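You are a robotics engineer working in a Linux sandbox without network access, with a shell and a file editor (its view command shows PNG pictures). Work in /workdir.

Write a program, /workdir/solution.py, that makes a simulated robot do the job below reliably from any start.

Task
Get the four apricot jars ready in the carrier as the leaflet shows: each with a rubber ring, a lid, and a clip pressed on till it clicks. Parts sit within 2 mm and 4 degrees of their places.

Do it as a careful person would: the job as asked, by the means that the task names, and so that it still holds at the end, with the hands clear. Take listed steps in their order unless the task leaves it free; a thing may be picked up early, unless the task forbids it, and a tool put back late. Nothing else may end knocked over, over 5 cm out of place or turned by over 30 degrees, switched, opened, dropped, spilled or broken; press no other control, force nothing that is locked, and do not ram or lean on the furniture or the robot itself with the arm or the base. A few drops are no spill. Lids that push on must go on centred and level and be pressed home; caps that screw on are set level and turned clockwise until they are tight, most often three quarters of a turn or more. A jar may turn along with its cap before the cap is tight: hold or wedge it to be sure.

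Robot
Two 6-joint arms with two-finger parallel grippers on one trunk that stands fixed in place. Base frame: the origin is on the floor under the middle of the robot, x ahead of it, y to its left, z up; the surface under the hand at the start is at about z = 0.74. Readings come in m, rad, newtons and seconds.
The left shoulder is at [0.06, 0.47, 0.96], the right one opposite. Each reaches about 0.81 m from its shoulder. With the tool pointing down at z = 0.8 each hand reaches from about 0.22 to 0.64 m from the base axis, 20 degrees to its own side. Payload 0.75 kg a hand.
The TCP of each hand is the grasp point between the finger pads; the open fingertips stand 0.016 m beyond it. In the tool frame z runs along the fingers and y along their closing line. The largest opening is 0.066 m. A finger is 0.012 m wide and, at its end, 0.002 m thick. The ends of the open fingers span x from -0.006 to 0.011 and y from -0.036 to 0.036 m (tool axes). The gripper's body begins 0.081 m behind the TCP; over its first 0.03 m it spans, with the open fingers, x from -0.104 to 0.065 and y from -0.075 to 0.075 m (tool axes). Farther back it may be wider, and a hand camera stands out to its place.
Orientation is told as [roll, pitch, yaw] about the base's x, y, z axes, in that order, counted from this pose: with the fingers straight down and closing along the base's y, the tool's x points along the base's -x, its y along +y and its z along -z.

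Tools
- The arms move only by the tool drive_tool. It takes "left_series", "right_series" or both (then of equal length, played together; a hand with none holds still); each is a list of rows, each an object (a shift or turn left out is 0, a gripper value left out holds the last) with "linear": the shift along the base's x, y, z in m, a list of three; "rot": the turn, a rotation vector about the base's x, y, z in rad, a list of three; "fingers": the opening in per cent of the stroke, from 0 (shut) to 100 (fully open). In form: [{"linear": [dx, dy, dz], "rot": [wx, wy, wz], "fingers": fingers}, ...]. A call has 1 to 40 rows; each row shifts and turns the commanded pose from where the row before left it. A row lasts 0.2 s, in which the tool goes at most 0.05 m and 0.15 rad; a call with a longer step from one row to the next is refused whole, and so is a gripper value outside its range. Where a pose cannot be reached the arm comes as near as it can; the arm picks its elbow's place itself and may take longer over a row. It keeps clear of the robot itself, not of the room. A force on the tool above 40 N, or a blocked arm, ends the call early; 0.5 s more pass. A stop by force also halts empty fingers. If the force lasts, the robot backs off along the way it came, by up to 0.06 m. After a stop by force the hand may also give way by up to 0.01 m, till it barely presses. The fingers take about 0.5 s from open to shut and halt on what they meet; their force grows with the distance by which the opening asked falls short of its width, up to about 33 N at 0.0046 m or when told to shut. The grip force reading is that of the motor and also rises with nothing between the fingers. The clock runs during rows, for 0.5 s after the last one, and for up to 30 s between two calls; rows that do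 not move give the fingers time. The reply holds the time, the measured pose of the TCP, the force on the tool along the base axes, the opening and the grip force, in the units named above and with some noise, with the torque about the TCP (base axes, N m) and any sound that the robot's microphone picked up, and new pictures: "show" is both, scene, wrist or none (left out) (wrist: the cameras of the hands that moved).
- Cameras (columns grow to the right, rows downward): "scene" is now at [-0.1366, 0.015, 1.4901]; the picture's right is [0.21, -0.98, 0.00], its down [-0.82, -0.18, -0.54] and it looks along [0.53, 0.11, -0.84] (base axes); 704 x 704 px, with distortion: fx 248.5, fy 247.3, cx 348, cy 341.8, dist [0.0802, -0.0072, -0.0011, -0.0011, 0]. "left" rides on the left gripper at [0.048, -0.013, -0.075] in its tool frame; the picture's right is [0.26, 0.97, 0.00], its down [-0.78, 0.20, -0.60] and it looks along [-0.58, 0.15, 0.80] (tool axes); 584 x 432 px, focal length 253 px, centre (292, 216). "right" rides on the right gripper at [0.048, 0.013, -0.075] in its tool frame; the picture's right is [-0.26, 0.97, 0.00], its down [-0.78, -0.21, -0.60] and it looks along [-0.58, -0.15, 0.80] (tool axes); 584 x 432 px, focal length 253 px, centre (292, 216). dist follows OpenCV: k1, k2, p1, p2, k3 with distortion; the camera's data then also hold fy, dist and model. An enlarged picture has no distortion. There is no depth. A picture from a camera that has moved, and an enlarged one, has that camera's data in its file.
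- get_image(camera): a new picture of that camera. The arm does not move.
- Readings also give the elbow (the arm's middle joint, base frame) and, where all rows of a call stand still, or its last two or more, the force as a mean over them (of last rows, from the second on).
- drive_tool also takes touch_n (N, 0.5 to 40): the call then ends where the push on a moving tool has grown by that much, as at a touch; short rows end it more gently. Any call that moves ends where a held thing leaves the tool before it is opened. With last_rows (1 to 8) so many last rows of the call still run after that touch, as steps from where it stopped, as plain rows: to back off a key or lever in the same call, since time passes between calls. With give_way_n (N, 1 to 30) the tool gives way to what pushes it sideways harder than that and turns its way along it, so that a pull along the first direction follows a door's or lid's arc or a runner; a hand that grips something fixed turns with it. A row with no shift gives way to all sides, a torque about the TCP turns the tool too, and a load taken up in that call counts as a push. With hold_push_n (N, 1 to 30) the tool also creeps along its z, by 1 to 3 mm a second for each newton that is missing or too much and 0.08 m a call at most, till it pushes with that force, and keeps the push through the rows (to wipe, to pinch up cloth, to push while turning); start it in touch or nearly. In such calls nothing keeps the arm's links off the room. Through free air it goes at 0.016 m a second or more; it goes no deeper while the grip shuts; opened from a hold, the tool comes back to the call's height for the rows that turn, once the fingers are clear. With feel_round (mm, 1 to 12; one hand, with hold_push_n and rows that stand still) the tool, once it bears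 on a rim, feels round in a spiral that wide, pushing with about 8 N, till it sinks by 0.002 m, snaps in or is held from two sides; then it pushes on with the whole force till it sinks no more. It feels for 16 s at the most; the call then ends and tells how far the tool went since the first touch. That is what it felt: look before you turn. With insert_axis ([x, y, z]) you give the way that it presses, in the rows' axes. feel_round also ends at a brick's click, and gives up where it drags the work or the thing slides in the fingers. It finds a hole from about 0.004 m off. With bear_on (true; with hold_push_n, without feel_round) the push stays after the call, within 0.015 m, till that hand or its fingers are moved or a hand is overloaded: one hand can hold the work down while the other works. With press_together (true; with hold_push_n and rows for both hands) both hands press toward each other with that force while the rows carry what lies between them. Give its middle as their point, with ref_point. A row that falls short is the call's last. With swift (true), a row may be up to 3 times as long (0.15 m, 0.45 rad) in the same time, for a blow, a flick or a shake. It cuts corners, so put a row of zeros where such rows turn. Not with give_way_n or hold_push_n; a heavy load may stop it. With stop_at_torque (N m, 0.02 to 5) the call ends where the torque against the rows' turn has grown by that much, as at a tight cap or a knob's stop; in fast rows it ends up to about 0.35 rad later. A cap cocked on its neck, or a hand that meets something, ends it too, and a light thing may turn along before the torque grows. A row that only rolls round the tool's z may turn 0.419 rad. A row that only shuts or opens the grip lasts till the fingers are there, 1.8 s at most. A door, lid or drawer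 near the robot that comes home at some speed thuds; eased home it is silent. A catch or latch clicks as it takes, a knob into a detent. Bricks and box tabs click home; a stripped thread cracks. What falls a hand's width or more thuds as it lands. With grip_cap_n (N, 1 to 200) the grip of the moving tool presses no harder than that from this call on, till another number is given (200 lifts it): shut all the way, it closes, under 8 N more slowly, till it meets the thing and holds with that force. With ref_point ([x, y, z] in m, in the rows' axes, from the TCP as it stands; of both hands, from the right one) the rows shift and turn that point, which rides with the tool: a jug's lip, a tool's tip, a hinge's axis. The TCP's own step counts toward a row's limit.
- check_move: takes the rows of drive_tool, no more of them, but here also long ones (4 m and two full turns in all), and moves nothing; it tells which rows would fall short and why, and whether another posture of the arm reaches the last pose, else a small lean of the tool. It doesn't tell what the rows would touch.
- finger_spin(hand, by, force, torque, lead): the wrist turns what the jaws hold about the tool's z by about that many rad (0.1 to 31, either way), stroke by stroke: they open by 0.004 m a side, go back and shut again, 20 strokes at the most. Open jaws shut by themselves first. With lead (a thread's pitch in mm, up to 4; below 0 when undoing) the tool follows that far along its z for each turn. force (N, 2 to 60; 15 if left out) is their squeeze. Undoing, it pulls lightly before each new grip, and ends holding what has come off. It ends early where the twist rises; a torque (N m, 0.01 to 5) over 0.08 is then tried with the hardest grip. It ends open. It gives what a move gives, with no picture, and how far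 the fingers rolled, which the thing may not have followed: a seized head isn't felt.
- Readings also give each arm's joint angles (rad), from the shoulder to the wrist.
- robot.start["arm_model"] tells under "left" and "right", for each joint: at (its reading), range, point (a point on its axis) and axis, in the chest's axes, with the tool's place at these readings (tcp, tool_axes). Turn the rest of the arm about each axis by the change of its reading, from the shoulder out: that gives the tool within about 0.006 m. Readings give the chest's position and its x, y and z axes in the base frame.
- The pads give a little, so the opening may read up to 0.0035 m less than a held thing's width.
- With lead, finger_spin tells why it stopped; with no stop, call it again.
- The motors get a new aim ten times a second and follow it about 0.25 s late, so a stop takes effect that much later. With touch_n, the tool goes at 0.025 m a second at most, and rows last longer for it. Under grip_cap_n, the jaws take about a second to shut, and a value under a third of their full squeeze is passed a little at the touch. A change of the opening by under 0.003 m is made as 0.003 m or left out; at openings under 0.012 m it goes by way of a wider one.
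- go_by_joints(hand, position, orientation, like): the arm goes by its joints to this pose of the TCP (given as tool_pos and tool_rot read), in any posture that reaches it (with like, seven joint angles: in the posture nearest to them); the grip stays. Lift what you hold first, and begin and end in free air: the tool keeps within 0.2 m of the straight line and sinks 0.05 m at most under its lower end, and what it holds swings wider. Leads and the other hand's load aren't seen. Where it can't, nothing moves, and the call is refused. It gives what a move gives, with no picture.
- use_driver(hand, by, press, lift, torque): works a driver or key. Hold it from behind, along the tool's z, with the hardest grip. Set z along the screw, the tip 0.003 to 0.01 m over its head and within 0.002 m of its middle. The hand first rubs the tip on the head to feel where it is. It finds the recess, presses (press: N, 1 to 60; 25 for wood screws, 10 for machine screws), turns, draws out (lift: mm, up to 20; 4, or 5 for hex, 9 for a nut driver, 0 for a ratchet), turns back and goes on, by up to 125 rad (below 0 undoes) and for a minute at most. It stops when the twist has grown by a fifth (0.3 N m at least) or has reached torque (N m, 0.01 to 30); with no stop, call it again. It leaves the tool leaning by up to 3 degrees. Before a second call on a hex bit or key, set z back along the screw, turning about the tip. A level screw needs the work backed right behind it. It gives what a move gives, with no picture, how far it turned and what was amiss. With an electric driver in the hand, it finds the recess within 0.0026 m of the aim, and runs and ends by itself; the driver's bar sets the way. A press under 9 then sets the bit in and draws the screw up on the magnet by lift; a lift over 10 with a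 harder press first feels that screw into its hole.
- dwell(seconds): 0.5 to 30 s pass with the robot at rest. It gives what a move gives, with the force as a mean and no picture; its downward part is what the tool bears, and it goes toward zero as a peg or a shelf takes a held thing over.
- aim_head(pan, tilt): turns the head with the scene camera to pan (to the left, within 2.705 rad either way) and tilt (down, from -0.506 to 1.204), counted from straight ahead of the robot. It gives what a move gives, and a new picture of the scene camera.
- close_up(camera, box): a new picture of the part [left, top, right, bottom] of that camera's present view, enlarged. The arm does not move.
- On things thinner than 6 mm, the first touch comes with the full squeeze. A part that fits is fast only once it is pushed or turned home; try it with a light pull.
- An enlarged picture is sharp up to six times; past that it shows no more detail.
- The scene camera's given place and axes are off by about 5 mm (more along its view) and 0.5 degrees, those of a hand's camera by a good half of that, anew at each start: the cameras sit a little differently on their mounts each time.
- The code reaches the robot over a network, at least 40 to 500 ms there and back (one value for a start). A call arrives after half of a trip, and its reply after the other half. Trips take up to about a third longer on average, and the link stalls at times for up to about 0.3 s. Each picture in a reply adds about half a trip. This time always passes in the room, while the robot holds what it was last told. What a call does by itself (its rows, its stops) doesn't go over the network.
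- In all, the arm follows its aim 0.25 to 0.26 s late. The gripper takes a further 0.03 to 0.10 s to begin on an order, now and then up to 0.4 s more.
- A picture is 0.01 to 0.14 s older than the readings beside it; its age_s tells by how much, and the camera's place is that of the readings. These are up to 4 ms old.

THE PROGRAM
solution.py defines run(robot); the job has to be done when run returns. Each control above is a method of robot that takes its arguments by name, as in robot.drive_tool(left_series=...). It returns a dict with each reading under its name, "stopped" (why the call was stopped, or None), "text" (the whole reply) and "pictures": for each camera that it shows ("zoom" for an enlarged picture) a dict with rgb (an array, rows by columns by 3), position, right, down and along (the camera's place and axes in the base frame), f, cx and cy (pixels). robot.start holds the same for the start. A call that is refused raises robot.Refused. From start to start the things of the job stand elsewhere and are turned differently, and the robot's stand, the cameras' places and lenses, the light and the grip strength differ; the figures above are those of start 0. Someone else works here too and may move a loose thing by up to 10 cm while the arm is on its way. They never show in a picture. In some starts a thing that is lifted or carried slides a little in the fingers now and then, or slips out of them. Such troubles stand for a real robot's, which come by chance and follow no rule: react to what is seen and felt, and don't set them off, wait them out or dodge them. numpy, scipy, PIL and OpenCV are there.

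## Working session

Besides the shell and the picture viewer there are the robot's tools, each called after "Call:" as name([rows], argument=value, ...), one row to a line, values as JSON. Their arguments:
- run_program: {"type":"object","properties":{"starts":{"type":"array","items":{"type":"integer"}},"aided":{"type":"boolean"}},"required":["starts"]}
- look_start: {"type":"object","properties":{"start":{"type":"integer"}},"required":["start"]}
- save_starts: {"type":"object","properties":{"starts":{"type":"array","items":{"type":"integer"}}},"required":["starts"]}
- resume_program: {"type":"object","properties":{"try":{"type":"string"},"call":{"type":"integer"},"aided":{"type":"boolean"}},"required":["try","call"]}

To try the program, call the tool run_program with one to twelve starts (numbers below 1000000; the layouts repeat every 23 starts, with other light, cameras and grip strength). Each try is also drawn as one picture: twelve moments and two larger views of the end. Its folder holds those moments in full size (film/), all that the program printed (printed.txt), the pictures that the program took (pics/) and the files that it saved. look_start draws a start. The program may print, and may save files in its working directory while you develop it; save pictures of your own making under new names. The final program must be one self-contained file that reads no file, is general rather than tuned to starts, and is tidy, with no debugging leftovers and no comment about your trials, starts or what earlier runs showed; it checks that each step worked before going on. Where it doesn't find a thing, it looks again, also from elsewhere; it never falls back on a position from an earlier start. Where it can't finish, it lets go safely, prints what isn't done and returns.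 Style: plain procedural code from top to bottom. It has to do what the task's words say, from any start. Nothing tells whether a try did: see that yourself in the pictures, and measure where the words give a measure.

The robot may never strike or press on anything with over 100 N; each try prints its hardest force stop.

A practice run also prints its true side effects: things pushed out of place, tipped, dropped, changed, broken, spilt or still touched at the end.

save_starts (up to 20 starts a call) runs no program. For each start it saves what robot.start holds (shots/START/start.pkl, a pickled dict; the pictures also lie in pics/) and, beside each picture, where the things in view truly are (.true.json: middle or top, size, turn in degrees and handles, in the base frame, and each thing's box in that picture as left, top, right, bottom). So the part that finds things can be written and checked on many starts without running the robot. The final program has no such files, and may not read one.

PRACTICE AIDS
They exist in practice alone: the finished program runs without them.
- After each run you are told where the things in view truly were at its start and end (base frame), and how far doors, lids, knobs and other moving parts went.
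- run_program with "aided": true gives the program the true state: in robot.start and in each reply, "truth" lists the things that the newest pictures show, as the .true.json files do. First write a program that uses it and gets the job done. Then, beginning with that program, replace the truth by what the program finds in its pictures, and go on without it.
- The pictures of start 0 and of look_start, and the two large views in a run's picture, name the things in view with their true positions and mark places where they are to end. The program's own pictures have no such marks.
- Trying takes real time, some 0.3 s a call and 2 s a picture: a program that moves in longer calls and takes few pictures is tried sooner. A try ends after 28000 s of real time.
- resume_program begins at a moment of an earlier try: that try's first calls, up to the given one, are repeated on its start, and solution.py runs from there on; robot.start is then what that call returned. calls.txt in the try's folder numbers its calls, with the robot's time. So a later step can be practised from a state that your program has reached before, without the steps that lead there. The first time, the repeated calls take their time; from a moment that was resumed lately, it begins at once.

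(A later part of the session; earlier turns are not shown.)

Call:
run_program(starts=[104,105,106,107,108,109,110,112,113,114,115,134], aided=true)

```text
start 104: the program ran to its end; ended at 1735 s after 929 calls; force stops 0; side effects: none; picture: runs/047_start104/film.png
truly, at the start (base frame, m): jar carrier middle [0.54, 0.075, 0.764], turned -90.0 degrees; apricot jar middle [0.666, 0.343, 0.798], turned 99.0 degrees; rubber ring middle [0.645, -0.09, 0.761], turned -90.0 degrees; tin lid middle [0.645, -0.255, 0.754], turned -90.0 degrees; apricot jar middle [0.62, 0.431, 0.798], turned -123.0 degrees; rubber ring middle [0.645, -0.165, 0.761], turned -90.0 degrees; tin lid middle [0.573, -0.255, 0.754], turned -90.0 degrees; apricot jar middle [0.525, 0.275, 0.798], turned -90.0 degrees; rubber ring middle [0.573, -0.09, 0.761], turned -90.0 degrees; tin lid middle [0.497, -0.255, 0.754], turned -90.0 degrees; apricot jar middle [0.525, 0.365, 0.798], turned -90.0 degrees; rubber ring middle [0.573, -0.165, 0.761], turned -90.0 degrees; tin lid middle [0.497, -0.175, 0.754], turned -90.0 degrees; spring clip middle [0.553, 0.459, 0.754], turned -86.0 degrees; spring clip middle [0.4, 0.342, 0.751], turned -67.0 degrees; spring clip middle [0.492, 0.441, 0.755], turned 35.0 degrees
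truly, at the end (base frame, m): jar carrier middle [0.54, 0.075, 0.764], turned -90.0 degrees; apricot jar middle [0.496, 0.12, 0.806], turned 115.0 degrees; tin lid middle [0.586, 0.03, 0.854], turned -15.0 degrees; apricot jar middle [0.496, 0.03, 0.806], turned -82.0 degrees; tin lid middle [0.495, 0.03, 0.854], turned -15.0 degrees; apricot jar middle [0.586, 0.03, 0.806], turned -180.0 degrees; tin lid middle [0.586, 0.12, 0.854], turned 165.0 degrees; apricot jar middle [0.586, 0.12, 0.806], turned 149.0 degrees; tin lid middle [0.496, 0.12, 0.854], turned -11.0 degrees; spring clip middle [0.586, 0.12, 0.854], turned 90.0 degrees; spring clip middle [0.586, 0.03, 0.854], turned 91.0 degrees; spring clip middle [0.496, 0.12, 0.854], turned 91.0 degrees; spring clip middle [0.496, 0.03, 0.854], turned 90.0 degrees
LEFT: [] mends 11 tries 20
calls 929 pictures 208 real 2300 s cpu 120 s rss 444 MB

start 105: the program ran to its end; ended at 3441 s after 1544 calls; force stops 0; side effects: none; picture: runs/047_start105/film.png
truly, at the start (base frame, m): jar carrier middle [0.54, 0.025, 0.764], turned -90.0 degrees; apricot jar middle [0.769, 0.279, 0.769], turned -83.0 degrees; rubber ring middle [0.645, -0.14, 0.761], turned -90.0 degrees; tin lid middle [0.667, -0.32, 0.754], turned -62.0 degrees; apricot jar middle [0.566, 0.39, 0.798], turned 99.0 degrees; rubber ring middle [0.645, -0.215, 0.761], turned -90.0 degrees; tin lid middle [0.573, -0.305, 0.754], turned -90.0 degrees; apricot jar middle [0.6, 0.227, 0.798], turned 9.0 degrees; rubber ring middle [0.573, -0.14, 0.761], turned -90.0 degrees; tin lid middle [0.474, -0.312, 0.754], turned 129.0 degrees; apricot jar middle [0.525, 0.315, 0.798], turned -90.0 degrees; rubber ring middle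 [0.573, -0.215, 0.761], turned -90.0 degrees; tin lid middle [0.463, -0.199, 0.754], turned -83.0 degrees; spring clip middle [0.455, 0.185, 0.767], turned -90.0 degrees; spring clip middle [0.475, 0.372, 0.755], turned -19.0 degrees; spring clip middle [0.404, 0.348, 0.746], turned -98.0 degrees
truly, at the end (base frame, m): jar carrier middle [0.541, 0.025, 0.764], turned -90.0 degrees; apricot jar middle [0.496, 0.07, 0.806], turned 13.0 degrees; tin lid middle [0.496, 0.07, 0.854], turned 11.0 degrees; apricot jar middle [0.586, 0.071, 0.806], turned -7.0 degrees; tin lid middle [0.586, -0.02, 0.854], turned 13.0 degrees; apricot jar middle [0.496, -0.021, 0.806], turned -58.0 degrees; tin lid middle [0.586, 0.071, 0.854], turned -54.0 degrees; apricot jar middle [0.586, -0.02, 0.806], turned 134.0 degrees; tin lid middle [0.496, -0.021, 0.854], turned -104.0 degrees; spring clip middle [0.586, 0.071, 0.854], turned -91.0 degrees; spring clip middle [0.496, -0.021, 0.854], turned 90.0 degrees; spring clip middle [0.586, -0.02, 0.854], turned 90.0 degrees; spring clip middle [0.496, 0.07, 0.854], turned 90.0 degrees
LEFT: [] mends 27 tries 28
calls 1544 pictures 318 real 4513 s cpu 189 s rss 432 MB

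start 106: the program ran to its end; ended at 2760 s after 1199 calls; force stops 0; side effects: none; picture: runs/047_start106/film.png
truly, at the start (base frame, m): jar carrier middle [0.54, -0.025, 0.764], turned -90.0 degrees; apricot jar middle [0.607, 0.248, 0.798], turned 149.0 degrees; rubber ring middle [0.645, -0.19, 0.761], turned -90.0 degrees; tin lid middle [0.645, -0.355, 0.754], turned -90.0 degrees; apricot jar middle [0.614, 0.344, 0.798], turned -61.0 degrees; rubber ring middle [0.645, -0.265, 0.761], turned -90.0 degrees; tin lid middle [0.545, -0.362, 0.754], turned 106.0 degrees; apricot jar middle [0.525, 0.175, 0.798], turned -90.0 degrees; rubber ring middle [0.573, -0.19, 0.761], turned -90.0 degrees; tin lid middle [0.416, -0.299, 0.752], turned -82.0 degrees; apricot jar middle [0.525, 0.265, 0.798], turned -90.0 degrees; rubber ring middle [0.573, -0.265, 0.761], turned -90.0 degrees; tin lid middle [0.497, -0.275, 0.754], turned -90.0 degrees; spring clip middle [0.455, 0.135, 0.767], turned -90.0 degrees; spring clip middle [0.483, 0.338, 0.755], turned -147.0 degrees; spring clip middle [0.414, 0.301, 0.752], turned -87.0 degrees
truly, at the end (base frame, m): jar carrier middle [0.54, -0.025, 0.764], turned -90.0 degrees; apricot jar middle [0.495, -0.069, 0.806], turned -163.0 degrees; tin lid middle [0.584, -0.071, 0.854], turned 6.0 degrees; apricot jar middle [0.585, 0.02, 0.806], turned -10.0 degrees; tin lid middle [0.495, 0.021, 0.854], turned 23.0 degrees; apricot jar middle [0.584, -0.07, 0.806], turned -28.0 degrees; tin lid middle [0.585, 0.02, 0.854], turned 133.0 degrees; apricot jar middle [0.495, 0.02, 0.806], turned 105.0 degrees; tin lid middle [0.495, -0.07, 0.854], turned -90.0 degrees; spring clip middle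 [0.495, 0.02, 0.854], turned -90.0 degrees; spring clip middle [0.585, 0.02, 0.854], turned 90.0 degrees; spring clip middle [0.495, -0.069, 0.854], turned 90.0 degrees; spring clip middle [0.584, -0.07, 0.854], turned 91.0 degrees
LEFT: [] mends 17 tries 25
calls 1199 pictures 263 real 3414 s cpu 162 s rss 431 MB

start 107: the program ran to its end; ended at 1702 s after 879 calls; force stops 0; side effects: none; picture: runs/047_start107/film.png
truly, at the start (base frame, m): jar carrier middle [0.54, -0.025, 0.764], turned -90.0 degrees; apricot jar middle [0.615, 0.175, 0.798], turned -90.0 degrees; rubber ring middle [0.645, -0.19, 0.761], turned -90.0 degrees; tin lid middle [0.645, -0.355, 0.754], turned -90.0 degrees; apricot jar middle [0.629, 0.256, 0.798], turned 174.0 degrees; rubber ring middle [0.645, -0.265, 0.761], turned -90.0 degrees; tin lid middle [0.573, -0.355, 0.754], turned -90.0 degrees; apricot jar middle [0.525, 0.175, 0.798], turned -90.0 degrees; rubber ring middle [0.573, -0.19, 0.761], turned -90.0 degrees; tin lid middle [0.497, -0.355, 0.754], turned -90.0 degrees; apricot jar middle [0.572, 0.346, 0.798], turned 166.0 degrees; rubber ring middle [0.573, -0.265, 0.761], turned -90.0 degrees; tin lid middle [0.443, -0.259, 0.754], turned 89.0 degrees; spring clip middle [0.54, 0.228, 0.755], turned -172.0 degrees; spring clip middle [0.421, 0.36, 0.754], turned 129.0 degrees; spring clip middle [0.312, 0.12, 0.746], turned -122.0 degrees
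truly, at the end (base frame, m): jar carrier middle [0.54, -0.025, 0.764], turned -90.0 degrees; apricot jar middle [0.494, 0.02, 0.806], turned -105.0 degrees; tin lid middle [0.586, -0.07, 0.854], turned -30.0 degrees; apricot jar middle [0.585, 0.021, 0.806], turned -154.0 degrees; tin lid middle [0.586, 0.02, 0.854], turned 28.0 degrees; apricot jar middle [0.495, -0.07, 0.806], turned -150.0 degrees; tin lid middle [0.495, 0.02, 0.854], turned -19.0 degrees; apricot jar middle [0.586, -0.07, 0.806], turned 30.0 degrees; tin lid middle [0.495, -0.07, 0.854], turned -2.0 degrees; spring clip middle [0.585, 0.021, 0.854], turned 90.0 degrees; spring clip middle [0.494, 0.02, 0.854], turned 90.0 degrees; spring clip middle [0.495, -0.07, 0.854], turned 91.0 degrees; spring clip middle [0.586, -0.07, 0.854], turned 90.0 degrees
LEFT: [] mends 10 tries 21
calls 879 pictures 211 real 2270 s cpu 137 s rss 432 MB

start 108: the program ran to its end; ended at 2013 s after 929 calls; force stops 0; side effects: none; picture: runs/047_start108/film.png
truly, at the start (base frame, m): jar carrier middle [0.54, -0.025, 0.764], turned -90.0 degrees; apricot jar middle [0.664, 0.269, 0.798], turned -54.0 degrees; rubber ring middle [0.645, -0.19, 0.761], turned -90.0 degrees; tin lid middle [0.645, -0.355, 0.754], turned -90.0 degrees; apricot jar middle [0.519, 0.44, 0.769], turned -7.0 degrees; rubber ring middle [0.645, -0.265, 0.761], turned -90.0 degrees; tin lid middle [0.573, -0.355, 0.754], turned -90.0 degrees; apricot jar middle [0.525, 0.175, 0.798], turned -90.0 degrees; rubber ring middle [0.573, -0.19, 0.761], turned -90.0 degrees; tin lid middle [0.497, -0.355, 0.754], turned -90.0 degrees; apricot jar middle [0.524, 0.278, 0.798], turned -86.0 degrees; rubber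 ring middle [0.573, -0.265, 0.761], turned -90.0 degrees; tin lid middle [0.497, -0.275, 0.754], turned -90.0 degrees; spring clip middle [0.457, 0.16, 0.755], turned 140.0 degrees; spring clip middle [0.376, 0.279, 0.746], turned -83.0 degrees; spring clip middle [0.433, 0.274, 0.755], turned -60.0 degrees
truly, at the end (base frame, m): jar carrier middle [0.54, -0.025, 0.764], turned -90.0 degrees; apricot jar middle [0.495, 0.019, 0.806], turned -128.0 degrees; tin lid middle [0.585, 0.02, 0.854], turned -14.0 degrees; apricot jar middle [0.494, -0.07, 0.806], turned -138.0 degrees; tin lid middle [0.585, -0.07, 0.854], turned -165.0 degrees; apricot jar middle [0.585, 0.02, 0.806], turned -13.0 degrees; tin lid middle [0.495, 0.019, 0.854], turned -150.0 degrees; apricot jar middle [0.585, -0.07, 0.806], turned -40.0 degrees; tin lid middle [0.494, -0.07, 0.854], turned 122.0 degrees; spring clip middle [0.494, -0.07, 0.854], turned 90.0 degrees; spring clip middle [0.585, 0.02, 0.854], turned 90.0 degrees; spring clip middle [0.495, 0.019, 0.854], turned 89.0 degrees; spring clip middle [0.585, -0.07, 0.854], turned 90.0 degrees
LEFT: [] mends 13 tries 20
calls 929 pictures 218 real 2712 s cpu 127 s rss 430 MB

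start 109: the program ran to its end; ended at 2170 s after 1021 calls; force stops 0; side effects: none; picture: runs/047_start109/film.png
truly, at the start (base frame, m): jar carrier middle [0.54, 0.025, 0.764], turned -90.0 degrees; apricot jar middle [0.613, 0.315, 0.798], turned 99.0 degrees; rubber ring middle [0.645, -0.14, 0.761], turned -90.0 degrees; tin lid middle [0.59, -0.312, 0.754], turned -48.0 degrees; apricot jar middle [0.771, 0.341, 0.768], turned -85.0 degrees; rubber ring middle [0.645, -0.215, 0.761], turned -90.0 degrees; tin lid middle [0.411, -0.24, 0.751], turned 34.0 degrees; apricot jar middle [0.506, 0.487, 0.768], turned 177.0 degrees; rubber ring middle [0.573, -0.14, 0.761], turned -90.0 degrees; tin lid middle [0.497, -0.305, 0.754], turned -90.0 degrees; apricot jar middle [0.582, 0.234, 0.798], turned 172.0 degrees; rubber ring middle [0.573, -0.215, 0.761], turned -90.0 degrees; tin lid middle [0.697, -0.29, 0.752], turned 74.0 degrees; spring clip middle [0.496, 0.226, 0.755], turned -165.0 degrees; spring clip middle [0.41, 0.399, 0.752], turned 70.0 degrees; spring clip middle [0.401, 0.314, 0.755], turned -101.0 degrees
truly, at the end (base frame, m): jar carrier middle [0.54, 0.025, 0.764], turned -90.0 degrees; apricot jar middle [0.585, -0.02, 0.806], turned -170.0 degrees; tin lid middle [0.494, -0.021, 0.854], turned 62.0 degrees; apricot jar middle [0.494, 0.07, 0.806], turned -142.0 degrees; tin lid middle [0.585, -0.02, 0.854], turned -90.0 degrees; apricot jar middle [0.494, -0.021, 0.806], turned 131.0 degrees; tin lid middle [0.585, 0.069, 0.854], turned 13.0 degrees; apricot jar middle [0.584, 0.069, 0.806], turned 109.0 degrees; rubber ring middle [0.494, 0.07, 0.847], turned -104.0 degrees; tin lid middle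 [0.494, 0.07, 0.854], turned 137.0 degrees; spring clip middle [0.494, -0.021, 0.854], turned 90.0 degrees; spring clip middle [0.584, 0.069, 0.854], turned 89.0 degrees; spring clip middle [0.494, 0.07, 0.854], turned -90.0 degrees; spring clip middle [0.585, -0.02, 0.854], turned -89.0 degrees
LEFT: [] mends 8 tries 25
calls 1021 pictures 226 real 2761 s cpu 149 s rss 423 MB

start 110: the program ran to its end; ended at 2002 s after 989 calls; force stops 0; side effects: none; picture: runs/047_start110/film.png
truly, at the start (base frame, m): jar carrier middle [0.54, -0.025, 0.764], turned -90.0 degrees; apricot jar middle [0.62, 0.184, 0.798], turned -7.0 degrees; rubber ring middle [0.645, -0.19, 0.761], turned -90.0 degrees; tin lid middle [0.652, -0.371, 0.754], turned 166.0 degrees; apricot jar middle [0.615, 0.265, 0.798], turned -90.0 degrees; rubber ring middle [0.645, -0.265, 0.761], turned -90.0 degrees; tin lid middle [0.573, -0.355, 0.754], turned -90.0 degrees; apricot jar middle [0.532, 0.207, 0.798], turned -85.0 degrees; rubber ring middle [0.573, -0.19, 0.761], turned -90.0 degrees; tin lid middle [0.497, -0.355, 0.754], turned -90.0 degrees; apricot jar middle [0.595, 0.344, 0.798], turned -165.0 degrees; rubber ring middle [0.573, -0.265, 0.761], turned -90.0 degrees; tin lid middle [0.474, -0.284, 0.754], turned -103.0 degrees; spring clip middle [0.455, 0.135, 0.767], turned -90.0 degrees; spring clip middle [0.471, 0.218, 0.755], turned 93.0 degrees; spring clip middle [0.414, 0.334, 0.753], turned 45.0 degrees
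truly, at the end (base frame, m): jar carrier middle [0.54, -0.025, 0.764], turned -90.0 degrees; apricot jar middle [0.495, 0.02, 0.806], turned -23.0 degrees; tin lid middle [0.585, 0.02, 0.854], turned -105.0 degrees; apricot jar middle [0.586, 0.019, 0.806], turned -27.0 degrees; tin lid middle [0.585, -0.07, 0.854], turned -29.0 degrees; apricot jar middle [0.494, -0.07, 0.806], turned -39.0 degrees; tin lid middle [0.495, 0.02, 0.854], turned -123.0 degrees; apricot jar middle [0.585, -0.07, 0.806], turned 45.0 degrees; tin lid middle [0.494, -0.07, 0.854], turned -177.0 degrees; spring clip middle [0.586, 0.019, 0.854], turned -90.0 degrees; spring clip middle [0.495, 0.02, 0.854], turned 90.0 degrees; spring clip middle [0.494, -0.07, 0.854], turned 90.0 degrees; spring clip middle [0.585, -0.07, 0.854], turned 90.0 degrees
LEFT: [] mends 12 tries 23
calls 989 pictures 228 real 2525 s cpu 152 s rss 431 MB

start 112: the program ran to its end; ended at 1900 s after 901 calls; force stops 0; side effects: none; picture: runs/047_start112/film.png
truly, at the start (base frame, m): jar carrier middle [0.54, -0.075, 0.764], turned -90.0 degrees; apricot jar middle [0.615, 0.125, 0.798], turned -90.0 degrees; rubber ring middle [0.645, -0.24, 0.761], turned -90.0 degrees; tin lid middle [0.693, -0.405, 0.752], turned -96.0 degrees; apricot jar middle [0.604, 0.269, 0.798], turned -133.0 degrees; rubber ring middle [0.645, -0.315, 0.761], turned -90.0 degrees; tin lid middle [0.61, -0.388, 0.754], turned -174.0 degrees; apricot jar middle [0.525, 0.125, 0.798], turned -90.0 degrees; rubber ring middle [0.573, -0.24, 0.761], turned -90.0 degrees; tin lid middle [0.497, -0.405, 0.754], turned -90.0 degrees; apricot jar middle [0.514, 0.295, 0.798], turned -7.0 degrees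; rubber ring middle [0.573, -0.315, 0.761], turned -90.0 degrees; tin lid middle [0.429, -0.292, 0.754], turned -176.0 degrees; spring clip middle [0.45, 0.066, 0.755], turned -54.0 degrees; spring clip middle [0.399, 0.221, 0.746], turned -89.0 degrees; spring clip middle [0.491, 0.212, 0.755], turned 41.0 degrees
truly, at the end (base frame, m): jar carrier middle [0.54, -0.075, 0.764], turned -90.0 degrees; apricot jar middle [0.495, -0.031, 0.806], turned -90.0 degrees; tin lid middle [0.585, -0.029, 0.854], turned -68.0 degrees; apricot jar middle [0.585, -0.029, 0.806], turned -122.0 degrees; tin lid middle [0.495, -0.12, 0.854], turned -143.0 degrees; apricot jar middle [0.495, -0.12, 0.806], turned 164.0 degrees; tin lid middle [0.585, -0.121, 0.854], turned 14.0 degrees; apricot jar middle [0.585, -0.121, 0.806], turned -8.0 degrees; tin lid middle [0.495, -0.03, 0.854], turned -101.0 degrees; spring clip middle [0.495, -0.12, 0.854], turned 90.0 degrees; spring clip middle [0.585, -0.029, 0.854], turned 90.0 degrees; spring clip middle [0.495, -0.031, 0.854], turned 91.0 degrees; spring clip middle [0.585, -0.121, 0.854], turned -90.0 degrees
LEFT: [] mends 8 tries 22
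calls 901 pictures 209 real 2446 s cpu 141 s rss 422 MB

start 113: the program ran to its end; ended at 2063 s after 1071 calls; force stops 0; side effects: none; picture: runs/047_start113/film.png
truly, at the start (base frame, m): jar carrier middle [0.54, -0.075, 0.764], turned -90.0 degrees; apricot jar middle [0.504, 0.378, 0.769], turned 5.0 degrees; rubber ring middle [0.645, -0.24, 0.761], turned -90.0 degrees; tin lid middle [0.676, -0.402, 0.754], turned -30.0 degrees; apricot jar middle [0.653, 0.203, 0.798], turned 168.0 degrees; rubber ring middle [0.645, -0.315, 0.761], turned -90.0 degrees; tin lid middle [0.559, -0.431, 0.754], turned 93.0 degrees; apricot jar middle [0.509, 0.13, 0.798], turned -107.0 degrees; rubber ring middle [0.573, -0.24, 0.761], turned -90.0 degrees; tin lid middle [0.495, -0.352, 0.754], turned -113.0 degrees; apricot jar middle [0.525, 0.215, 0.798], turned -90.0 degrees; rubber ring middle [0.573, -0.315, 0.761], turned -90.0 degrees; tin lid middle [0.409, -0.343, 0.751], turned 33.0 degrees; spring clip middle [0.586, 0.184, 0.755], turned -105.0 degrees; spring clip middle [0.407, 0.202, 0.746], turned -86.0 degrees; spring clip middle [0.455, 0.235, 0.767], turned -90.0 degrees
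truly, at the end (base frame, m): jar carrier middle [0.54, -0.075, 0.764], turned -90.0 degrees; apricot jar middle [0.495, -0.031, 0.806], turned 171.0 degrees; tin lid middle [0.495, -0.03, 0.854], turned -45.0 degrees; apricot jar middle [0.495, -0.12, 0.806], turned 92.0 degrees; tin lid middle [0.584, -0.12, 0.854], turned 168.0 degrees; apricot jar middle [0.584, -0.03, 0.806], turned 75.0 degrees; rubber ring middle [0.495, -0.12, 0.847], turned 29.0 degrees; tin lid middle [0.495, -0.12, 0.854], turned -173.0 degrees; apricot jar middle [0.584, -0.12, 0.806], turned 61.0 degrees; tin lid middle [0.584, -0.03, 0.854], turned -86.0 degrees; spring clip middle [0.584, -0.03, 0.854], turned 91.0 degrees; spring clip middle [0.495, -0.12, 0.854], turned 90.0 degrees; spring clip middle [0.495, -0.031, 0.854], turned -90.0 degrees; spring clip middle [0.584, -0.12, 0.854], turned 90.0 degrees
LEFT: [] mends 12 tries 23
calls 1071 pictures 232 real 2727 s cpu 168 s rss 426 MB

start 114: the program ran to its end; ended at 1973 s after 905 calls; force stops 0; side effects: none; picture: runs/047_start114/film.png
truly, at the start (base frame, m): jar carrier middle [0.54, 0.075, 0.764], turned -90.0 degrees; apricot jar middle [0.511, 0.4, 0.798], turned -83.0 degrees; rubber ring middle [0.645, -0.09, 0.761], turned -90.0 degrees; tin lid middle [0.645, -0.255, 0.754], turned -90.0 degrees; apricot jar middle [0.615, 0.365, 0.798], turned -90.0 degrees; rubber ring middle [0.645, -0.165, 0.761], turned -90.0 degrees; tin lid middle [0.573, -0.255, 0.754], turned -90.0 degrees; apricot jar middle [0.585, 0.28, 0.798], turned -144.0 degrees; rubber ring middle [0.573, -0.09, 0.761], turned -90.0 degrees; tin lid middle [0.497, -0.255, 0.754], turned -90.0 degrees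; apricot jar middle [0.627, 0.53, 0.769], turned 6.0 degrees; rubber ring middle [0.573, -0.165, 0.761], turned -90.0 degrees; tin lid middle [0.434, -0.173, 0.754], turned -165.0 degrees; spring clip middle [0.413, 0.262, 0.752], turned 107.0 degrees; spring clip middle [0.508, 0.294, 0.755], turned 71.0 degrees; spring clip middle [0.397, 0.355, 0.746], turned -113.0 degrees
truly, at the end (base frame, m): jar carrier middle [0.54, 0.075, 0.764], turned -90.0 degrees; apricot jar middle [0.586, 0.03, 0.806], turned -38.0 degrees; rubber ring middle [0.496, 0.119, 0.847], turned -27.0 degrees; tin lid middle [0.496, 0.12, 0.854], turned -30.0 degrees; apricot jar middle [0.586, 0.12, 0.806], turned -45.0 degrees; rubber ring middle [0.495, 0.03, 0.847], turned -74.0 degrees; tin lid middle [0.586, 0.03, 0.854], turned 0.0 degrees; apricot jar middle [0.495, 0.03, 0.806], turned 158.0 degrees; tin lid middle [0.586, 0.12, 0.854], turned -6.0 degrees; apricot jar middle [0.496, 0.12, 0.806], turned -128.0 degrees; tin lid middle [0.495, 0.03, 0.854], turned -102.0 degrees; spring clip middle [0.586, 0.03, 0.854], turned 90.0 degrees; spring clip middle [0.586, 0.12, 0.854], turned 90.0 degrees; spring clip middle [0.496, 0.12, 0.854], turned 90.0 degrees; spring clip middle [0.495, 0.03, 0.854], turned -89.0 degrees
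LEFT: [] mends 7 tries 23
calls 905 pictures 212 real 2552 s cpu 134 s rss 406 MB

start 115: the program ran to its end; ended at 1515 s after 789 calls; force stops 0; side effects: none; picture: runs/047_start115/film.png
truly, at the start (base frame, m): jar carrier middle [0.54, 0.025, 0.764], turned -90.0 degrees; apricot jar middle [0.615, 0.225, 0.798], turned -90.0 degrees; rubber ring middle [0.645, -0.14, 0.761], turned -90.0 degrees; tin lid middle [0.694, -0.31, 0.752], turned 29.0 degrees; apricot jar middle [0.622, 0.485, 0.768], turned -4.0 degrees; rubber ring middle [0.645, -0.215, 0.761], turned -90.0 degrees; tin lid middle [0.573, -0.305, 0.754], turned -90.0 degrees; apricot jar middle [0.525, 0.225, 0.798], turned -90.0 degrees; rubber ring middle [0.573, -0.14, 0.761], turned -90.0 degrees; tin lid middle [0.497, -0.305, 0.754], turned -90.0 degrees; apricot jar middle [0.521, 0.347, 0.798], turned -167.0 degrees; rubber ring middle [0.573, -0.215, 0.761], turned -90.0 degrees; tin lid middle [0.497, -0.225, 0.754], turned -90.0 degrees; spring clip middle [0.42, 0.176, 0.753], turned -91.0 degrees; spring clip middle [0.455, 0.26, 0.767], turned -90.0 degrees; spring clip middle [0.439, 0.386, 0.755], turned -113.0 degrees
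truly, at the end (base frame, m): jar carrier middle [0.54, 0.025, 0.764], turned -90.0 degrees; apricot jar middle [0.585, 0.071, 0.806], turned -120.0 degrees; tin lid middle [0.585, -0.02, 0.854], turned 58.0 degrees; apricot jar middle [0.495, 0.071, 0.806], turned -155.0 degrees; tin lid middle [0.495, 0.07, 0.854], turned 4.0 degrees; apricot jar middle [0.585, -0.02, 0.806], turned -150.0 degrees; tin lid middle [0.585, 0.071, 0.854], turned -136.0 degrees; apricot jar middle [0.495, -0.019, 0.806], turned -105.0 degrees; tin lid middle [0.495, -0.019, 0.854], turned -133.0 degrees; spring clip middle [0.495, 0.071, 0.854], turned 90.0 degrees; spring clip middle [0.585, 0.071, 0.854], turned 90.0 degrees; spring clip middle [0.495, -0.019, 0.854], turned 91.0 degrees; spring clip middle [0.585, -0.02, 0.854], turned 90.0 degrees
LEFT: [] mends 7 tries 19
calls 789 pictures 187 real 2052 s cpu 116 s rss 429 MB

start 134: the program ran to its end; ended at 2420 s after 1264 calls; force stops 0; side effects: none; picture: runs/047_start134/film.png
truly, at the start (base frame, m): jar carrier middle [0.54, 0.125, 0.764], turned -90.0 degrees; apricot jar middle [0.615, 0.325, 0.798], turned -90.0 degrees; rubber ring middle [0.645, -0.04, 0.761], turned -90.0 degrees; tin lid middle [0.648, -0.195, 0.754], turned 158.0 degrees; apricot jar middle [0.599, 0.586, 0.769], turned 173.0 degrees; rubber ring middle [0.645, -0.115, 0.761], turned -90.0 degrees; tin lid middle [0.573, -0.205, 0.754], turned -90.0 degrees; apricot jar middle [0.766, 0.42, 0.768], turned 83.0 degrees; rubber ring middle [0.573, -0.04, 0.761], turned -90.0 degrees; tin lid middle [0.472, -0.268, 0.752], turned -83.0 degrees; apricot jar middle [0.512, 0.331, 0.798], turned 155.0 degrees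; rubber ring middle [0.573, -0.115, 0.761], turned -90.0 degrees; tin lid middle [0.412, -0.095, 0.752], turned 27.0 degrees; spring clip middle [0.426, 0.32, 0.755], turned 74.0 degrees; spring clip middle [0.407, 0.377, 0.76], turned 17.0 degrees; spring clip middle [0.415, 0.475, 0.753], turned -157.0 degrees
truly, at the end (base frame, m): jar carrier middle [0.54, 0.125, 0.764], turned -90.0 degrees; apricot jar middle [0.585, 0.171, 0.806], turned -150.0 degrees; tin lid middle [0.495, 0.169, 0.854], turned 83.0 degrees; apricot jar middle [0.494, 0.08, 0.806], turned 102.0 degrees; tin lid middle [0.494, 0.081, 0.854], turned 13.0 degrees; apricot jar middle [0.495, 0.17, 0.806], turned 49.0 degrees; tin lid middle [0.585, 0.171, 0.854], turned -39.0 degrees; apricot jar middle [0.585, 0.079, 0.806], turned 50.0 degrees; tin lid middle [0.585, 0.079, 0.854], turned 40.0 degrees; spring clip middle [0.495, 0.17, 0.854], turned 90.0 degrees; spring clip middle [0.494, 0.08, 0.854], turned 90.0 degrees; spring clip middle [0.585, 0.171, 0.854], turned 90.0 degrees; spring clip middle [0.585, 0.079, 0.854], turned 90.0 degrees
LEFT: [] mends 21 tries 25
calls 1264 pictures 273 real 3082 s cpu 160 s rss 420 MB
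```

```bash
cd /workdir; python3 dev/fin.py 047 | cut -c1-220; grep -H "PRINT\|NOT LANDED\|STOPPED" runs/047*/notes.txt | grep -v "All four" | sed 's/runs.047_//; s/.notes.txt//' | cut -c1-150; for k in jar ring lid clip; do echo $k $(grep -h "recentre $k" runs/047*/notes.txt | wc -l); done
```

```text
047_start104 0 j( 0  0) r( 0  0) l( 0 -1)   ->   j( 1  0) r( 1  0) l( 1  0) c( 1  0)
047_start104 1 j( 0  1) r( 0  1) l( 1  1)   ->   j( 1  0) r( 1  0) l( 1  0) c( 1  0)
047_start104 2 j( 1  0) r( 1  0) l( 0  0)   ->   j( 1  0) r( 1  0) l( 0  0)
047_start104 3 j( 0 -1) r( 0 -1) l( 1 -1)   ->   j( 1  0) r( 1  1) l( 1  0) c( 1  0)
047_start105 0 j(-1 -1) r(-1 -1) l(-2  0)   ->   j( 0  0) r( 0  0) l( 0  0) c( 0  0)
047_start105 1 j(-1  1) r(-1  0) l(-1  1)   ->   j( 0  1) r( 0  1) l( 0  1) c( 0  1)
047_start105 2 j(-2  0) r(-2  1) l(-3  0)   ->   j( 0 -1) r( 0 -1) l( 0 -1) c( 0 -1)
047_start105 3 j(-1 -1) r(-1  0) l(-1  0)   ->   j( 0  0) r( 0  0) l( 0  0)
047_start106 0 j(-1  0) r(-1  0) l(-1 -1)   ->   j(-1  0) r(-1  0) l(-1 -1)
047_start106 1 j( 0  0) r( 0  0) l(-1  0)   ->   j( 0  0) r( 0 -1) l( 0  0) c( 0  0)
047_start106 2 j(-2  0) r(-1  0) l(-2  1)   ->   j( 0  1) r( 0  1) l( 0  0) c( 0  1)
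047_start106 3 j(-2  0) r(-1  0) l(-2  1)   ->   j( 0  0) r( 0  0) l( 0  1) c( 0  0)
047_start107 0 j( 1  0) r( 1  0) l( 1  0)   ->   j( 1  0) r( 1  0) l( 1  0)
047_start107 1 j( 1  1) r( 0  1) l( 0  1)   ->   j( 0  1) r( 1  0) l( 1  0) c( 0  1)
047_start107 2 j( 1  0) r( 1  0) l( 1  1)   ->   j( 0  0) r(-1  0) l( 0  0) c( 0  0)
047_start107 3 j( 0  1) r( 0  1) l( 0  1)   ->   j(-1  0) r( 0  0) l( 0  0) c(-1  0)
047_start108 0 j( 0  0) r( 0  0) l( 0  0)   ->   j( 0  0) r( 0  0) l( 0  0)
047_start108 1 j(-1 -1) r( 0 -1) l(-2 -1)   ->   j( 0  0) r( 0  0) l( 0  0) c( 0  0)
047_start108 2 j(-1  0) r(-1  0) l(-1  0)   ->   j(-1  0) r(-1  0) l(-1  0) c(-1  0)
047_start108 3 j(-2  0) r(-2 -1) l(-3 -1)   ->   j( 0 -1) r( 0 -1) l( 0 -1) c( 0 -1)
047_start109 0 j( 0  0) r( 0  0) l( 0  0)   ->   j( 0  0) r( 0  0) l( 0  0)
047_start109 1 j( 0  0) r( 1 -1) l( 0 -1)   ->   j(-1 -1) r( 0 -1) l( 0 -1) c(-1 -1)
047_start109 2 j(-1 -1) r(-1 -1) l(-1 -1)   ->   j(-1 -1) r(-1 -1) l(-1 -1) c(-1 -1)
047_start109 3 j(-1  0) r(-1  0) l(-1  0)   ->   j(-1  0) r(-1  0) l(-1  0) c(-1  0)
047_start110 0 j( 0  0) r(-1 -1) l( 0  0)   ->   j( 0  0) r( 0 -1) l( 0  0)
047_start110 1 j(-1 -1) r(-1 -1) l(-1 -1)   ->   j( 1 -1) r( 1 -1) l( 0  0) c( 1 -1)
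047_start110 2 j(-1 -1) r(-2  0) l(-1  0)   ->   j(-1  0) r(-1  0) l(-1  0) c(-1  0)
047_start110 3 j(-1 -1) r(-2 -1) l(-2 -1)   ->   j( 0  0) r( 0  0) l( 0  0) c( 0  0)
047_start112 0 j( 0 -1) r( 0  0) l( 0 -1)   ->   j( 0 -1) r( 0  0) l( 0 -1)
047_start112 1 j( 0  1) r(-1  1) l(-1  0)   ->   j( 0  1) r( 0  1) l( 0  1) c( 0  1)
047_start112 2 j( 1  1) r( 1  1) l( 2  1)   ->   j( 0  0) r(-1 -1) l( 0  0) c( 0  0)
047_start112 3 j(-1  0) r(-1  0) l(-1  0)   ->   j( 0 -1) r( 0  0) l( 0  0) c( 0 -1)
047_start113 0 j(-1  0) r( 0  0) l(-1  0)   ->   j(-1  0) r( 0  0) l(-1  0)
047_start113 1 j(-1 -1) r(-1 -1) l(-1 -1)   ->   j(-1  0) r(-1  0) l(-1  0) c(-1  0)
047_start113 2 j(-1 -1) r(-1  0) l(-2 -1)   ->   j( 0  0) r( 0  0) l( 0  0) c( 0  0)
047_start113 3 j(-1 -1) r(-1 -1) l(-1 -1)   ->   j( 0 -1) r( 0 -1) l( 0  0) c( 0 -1)
047_start114 0 j( 0  1) r( 0  1) l( 0  0)   ->   j( 1  0) r( 1  1) l( 1  0) c( 1  0)
047_start114 1 j( 1  1) r( 1  1) l( 1  2)   ->   j( 1  0) r( 1  0) l( 1  0) c( 1  0)
047_start114 2 j( 0  0) r( 0  0) l( 0  0)   ->   j( 0  0) r( 0  0) l( 0  0)
047_start114 3 j( 1  0) r( 1  0) l( 2  0)   ->   j( 1  0) r( 1 -1) l( 1  0) c( 1  0)
047_start115 0 j( 0  0) r( 0  0) l( 0  0)   ->   j( 0  0) r( 0  0) l( 0  0)
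047_start115 1 j( 0  0) r( 1  0) l( 1  0)   ->   j( 0  1) r( 0  1) l( 0  1) c( 0  1)
047_start115 2 j(-1  0) r(-1 -1) l(-1  0)   ->   j( 0  1) r( 0  0) l( 0  1) c( 0  1)
047_start115 3 j(-1  0) r(-2  0) l(-2  0)   ->   j( 0  1) r( 0  0) l( 0  0) c( 0  1)
047_start134 0 j( 0 -1) r( 0  0) l( 0 -1)   ->   j( 0 -1) r( 0  0) l( 0 -1)
047_start134 1 j(-1  1) r(-1  1) l(-2  1)   ->   j( 0  1) r( 0  1) l( 0  1) c( 0  1)
047_start134 2 j( 0  1) r(-1  1) l( 0  2)   ->   j(-1  0) r(-1  0) l(-1  1) c(-1  0)
047_start134 3 j( 1  0) r( 1  0) l( 2 -1)   ->   j( 0  0) r( 0 -1) l( 0 -1) c( 0  0)
start105:[335] STOPPED stopped in row 12 (right hand): the held thing left the tool; the commanded pose is now the measured one
start105:[336] PRINT Setback: stopped in row 12 (right hand): the held thing left the tool; the commanded pose is now the measured one
start105:[630] PRINT Setback: the clip is no longer there
start105:[865] NOT LANDED (2.3 -1.9 12.3) F [-9.  2. 13.] open 66.0
start105:[865] PRINT Setback: the fingers do not come down around the clip
start105:[890] NOT LANDED (1.2 -0.8 7.4) F [-7.  7.  0.] open 61.1
start105:[890] PRINT Setback: the clip does not go into its place
start105:[1140] NOT LANDED (2.0 -3.6 7.8) F [-8.  4.  1.] open 66.0
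start105:[1140] PRINT Setback: the fingers do not come down around the jar
start106:[161] STOPPED stopped in row 13 (left hand): the held thing left the tool; the commanded pose is now the measured one
start106:[162] PRINT Setback: stopped in row 13 (left hand): the held thing left the tool; the commanded pose is now the measured one
start106:[915] PRINT Setback: the lid does not sit right
start106:[924] PRINT Setback: the lid is not where it seemed to be
start107:[403] PRINT Setback: the lid is not where it seemed to be
start109:[126] NOT LANDED (0.7 1.5 9.0) F [-4. -4.  1.] open 56.6
start109:[126] PRINT Setback: the jar does not go into its place
start109:[245] PRINT Setback: the jar is not seen in the hand
start109:[557] NOT LANDED (2.0 0.6 8.4) F [1. 3. 1.] open 52.8
start109:[557] PRINT Setback: the lid does not go into its place
start109:[602] PRINT Setback: the lid is not where it seemed to be
start110:[838] PRINT Setback: the lid is not seen under the clip
start110:[856] PRINT Setback: the clip is no longer there
start114:[537] PRINT Setback: the clip is not where it seemed to be
start134:[950] PRINT Setback: the fingers missed the clip
jar 13
ring 5
lid 2
clip 129
```

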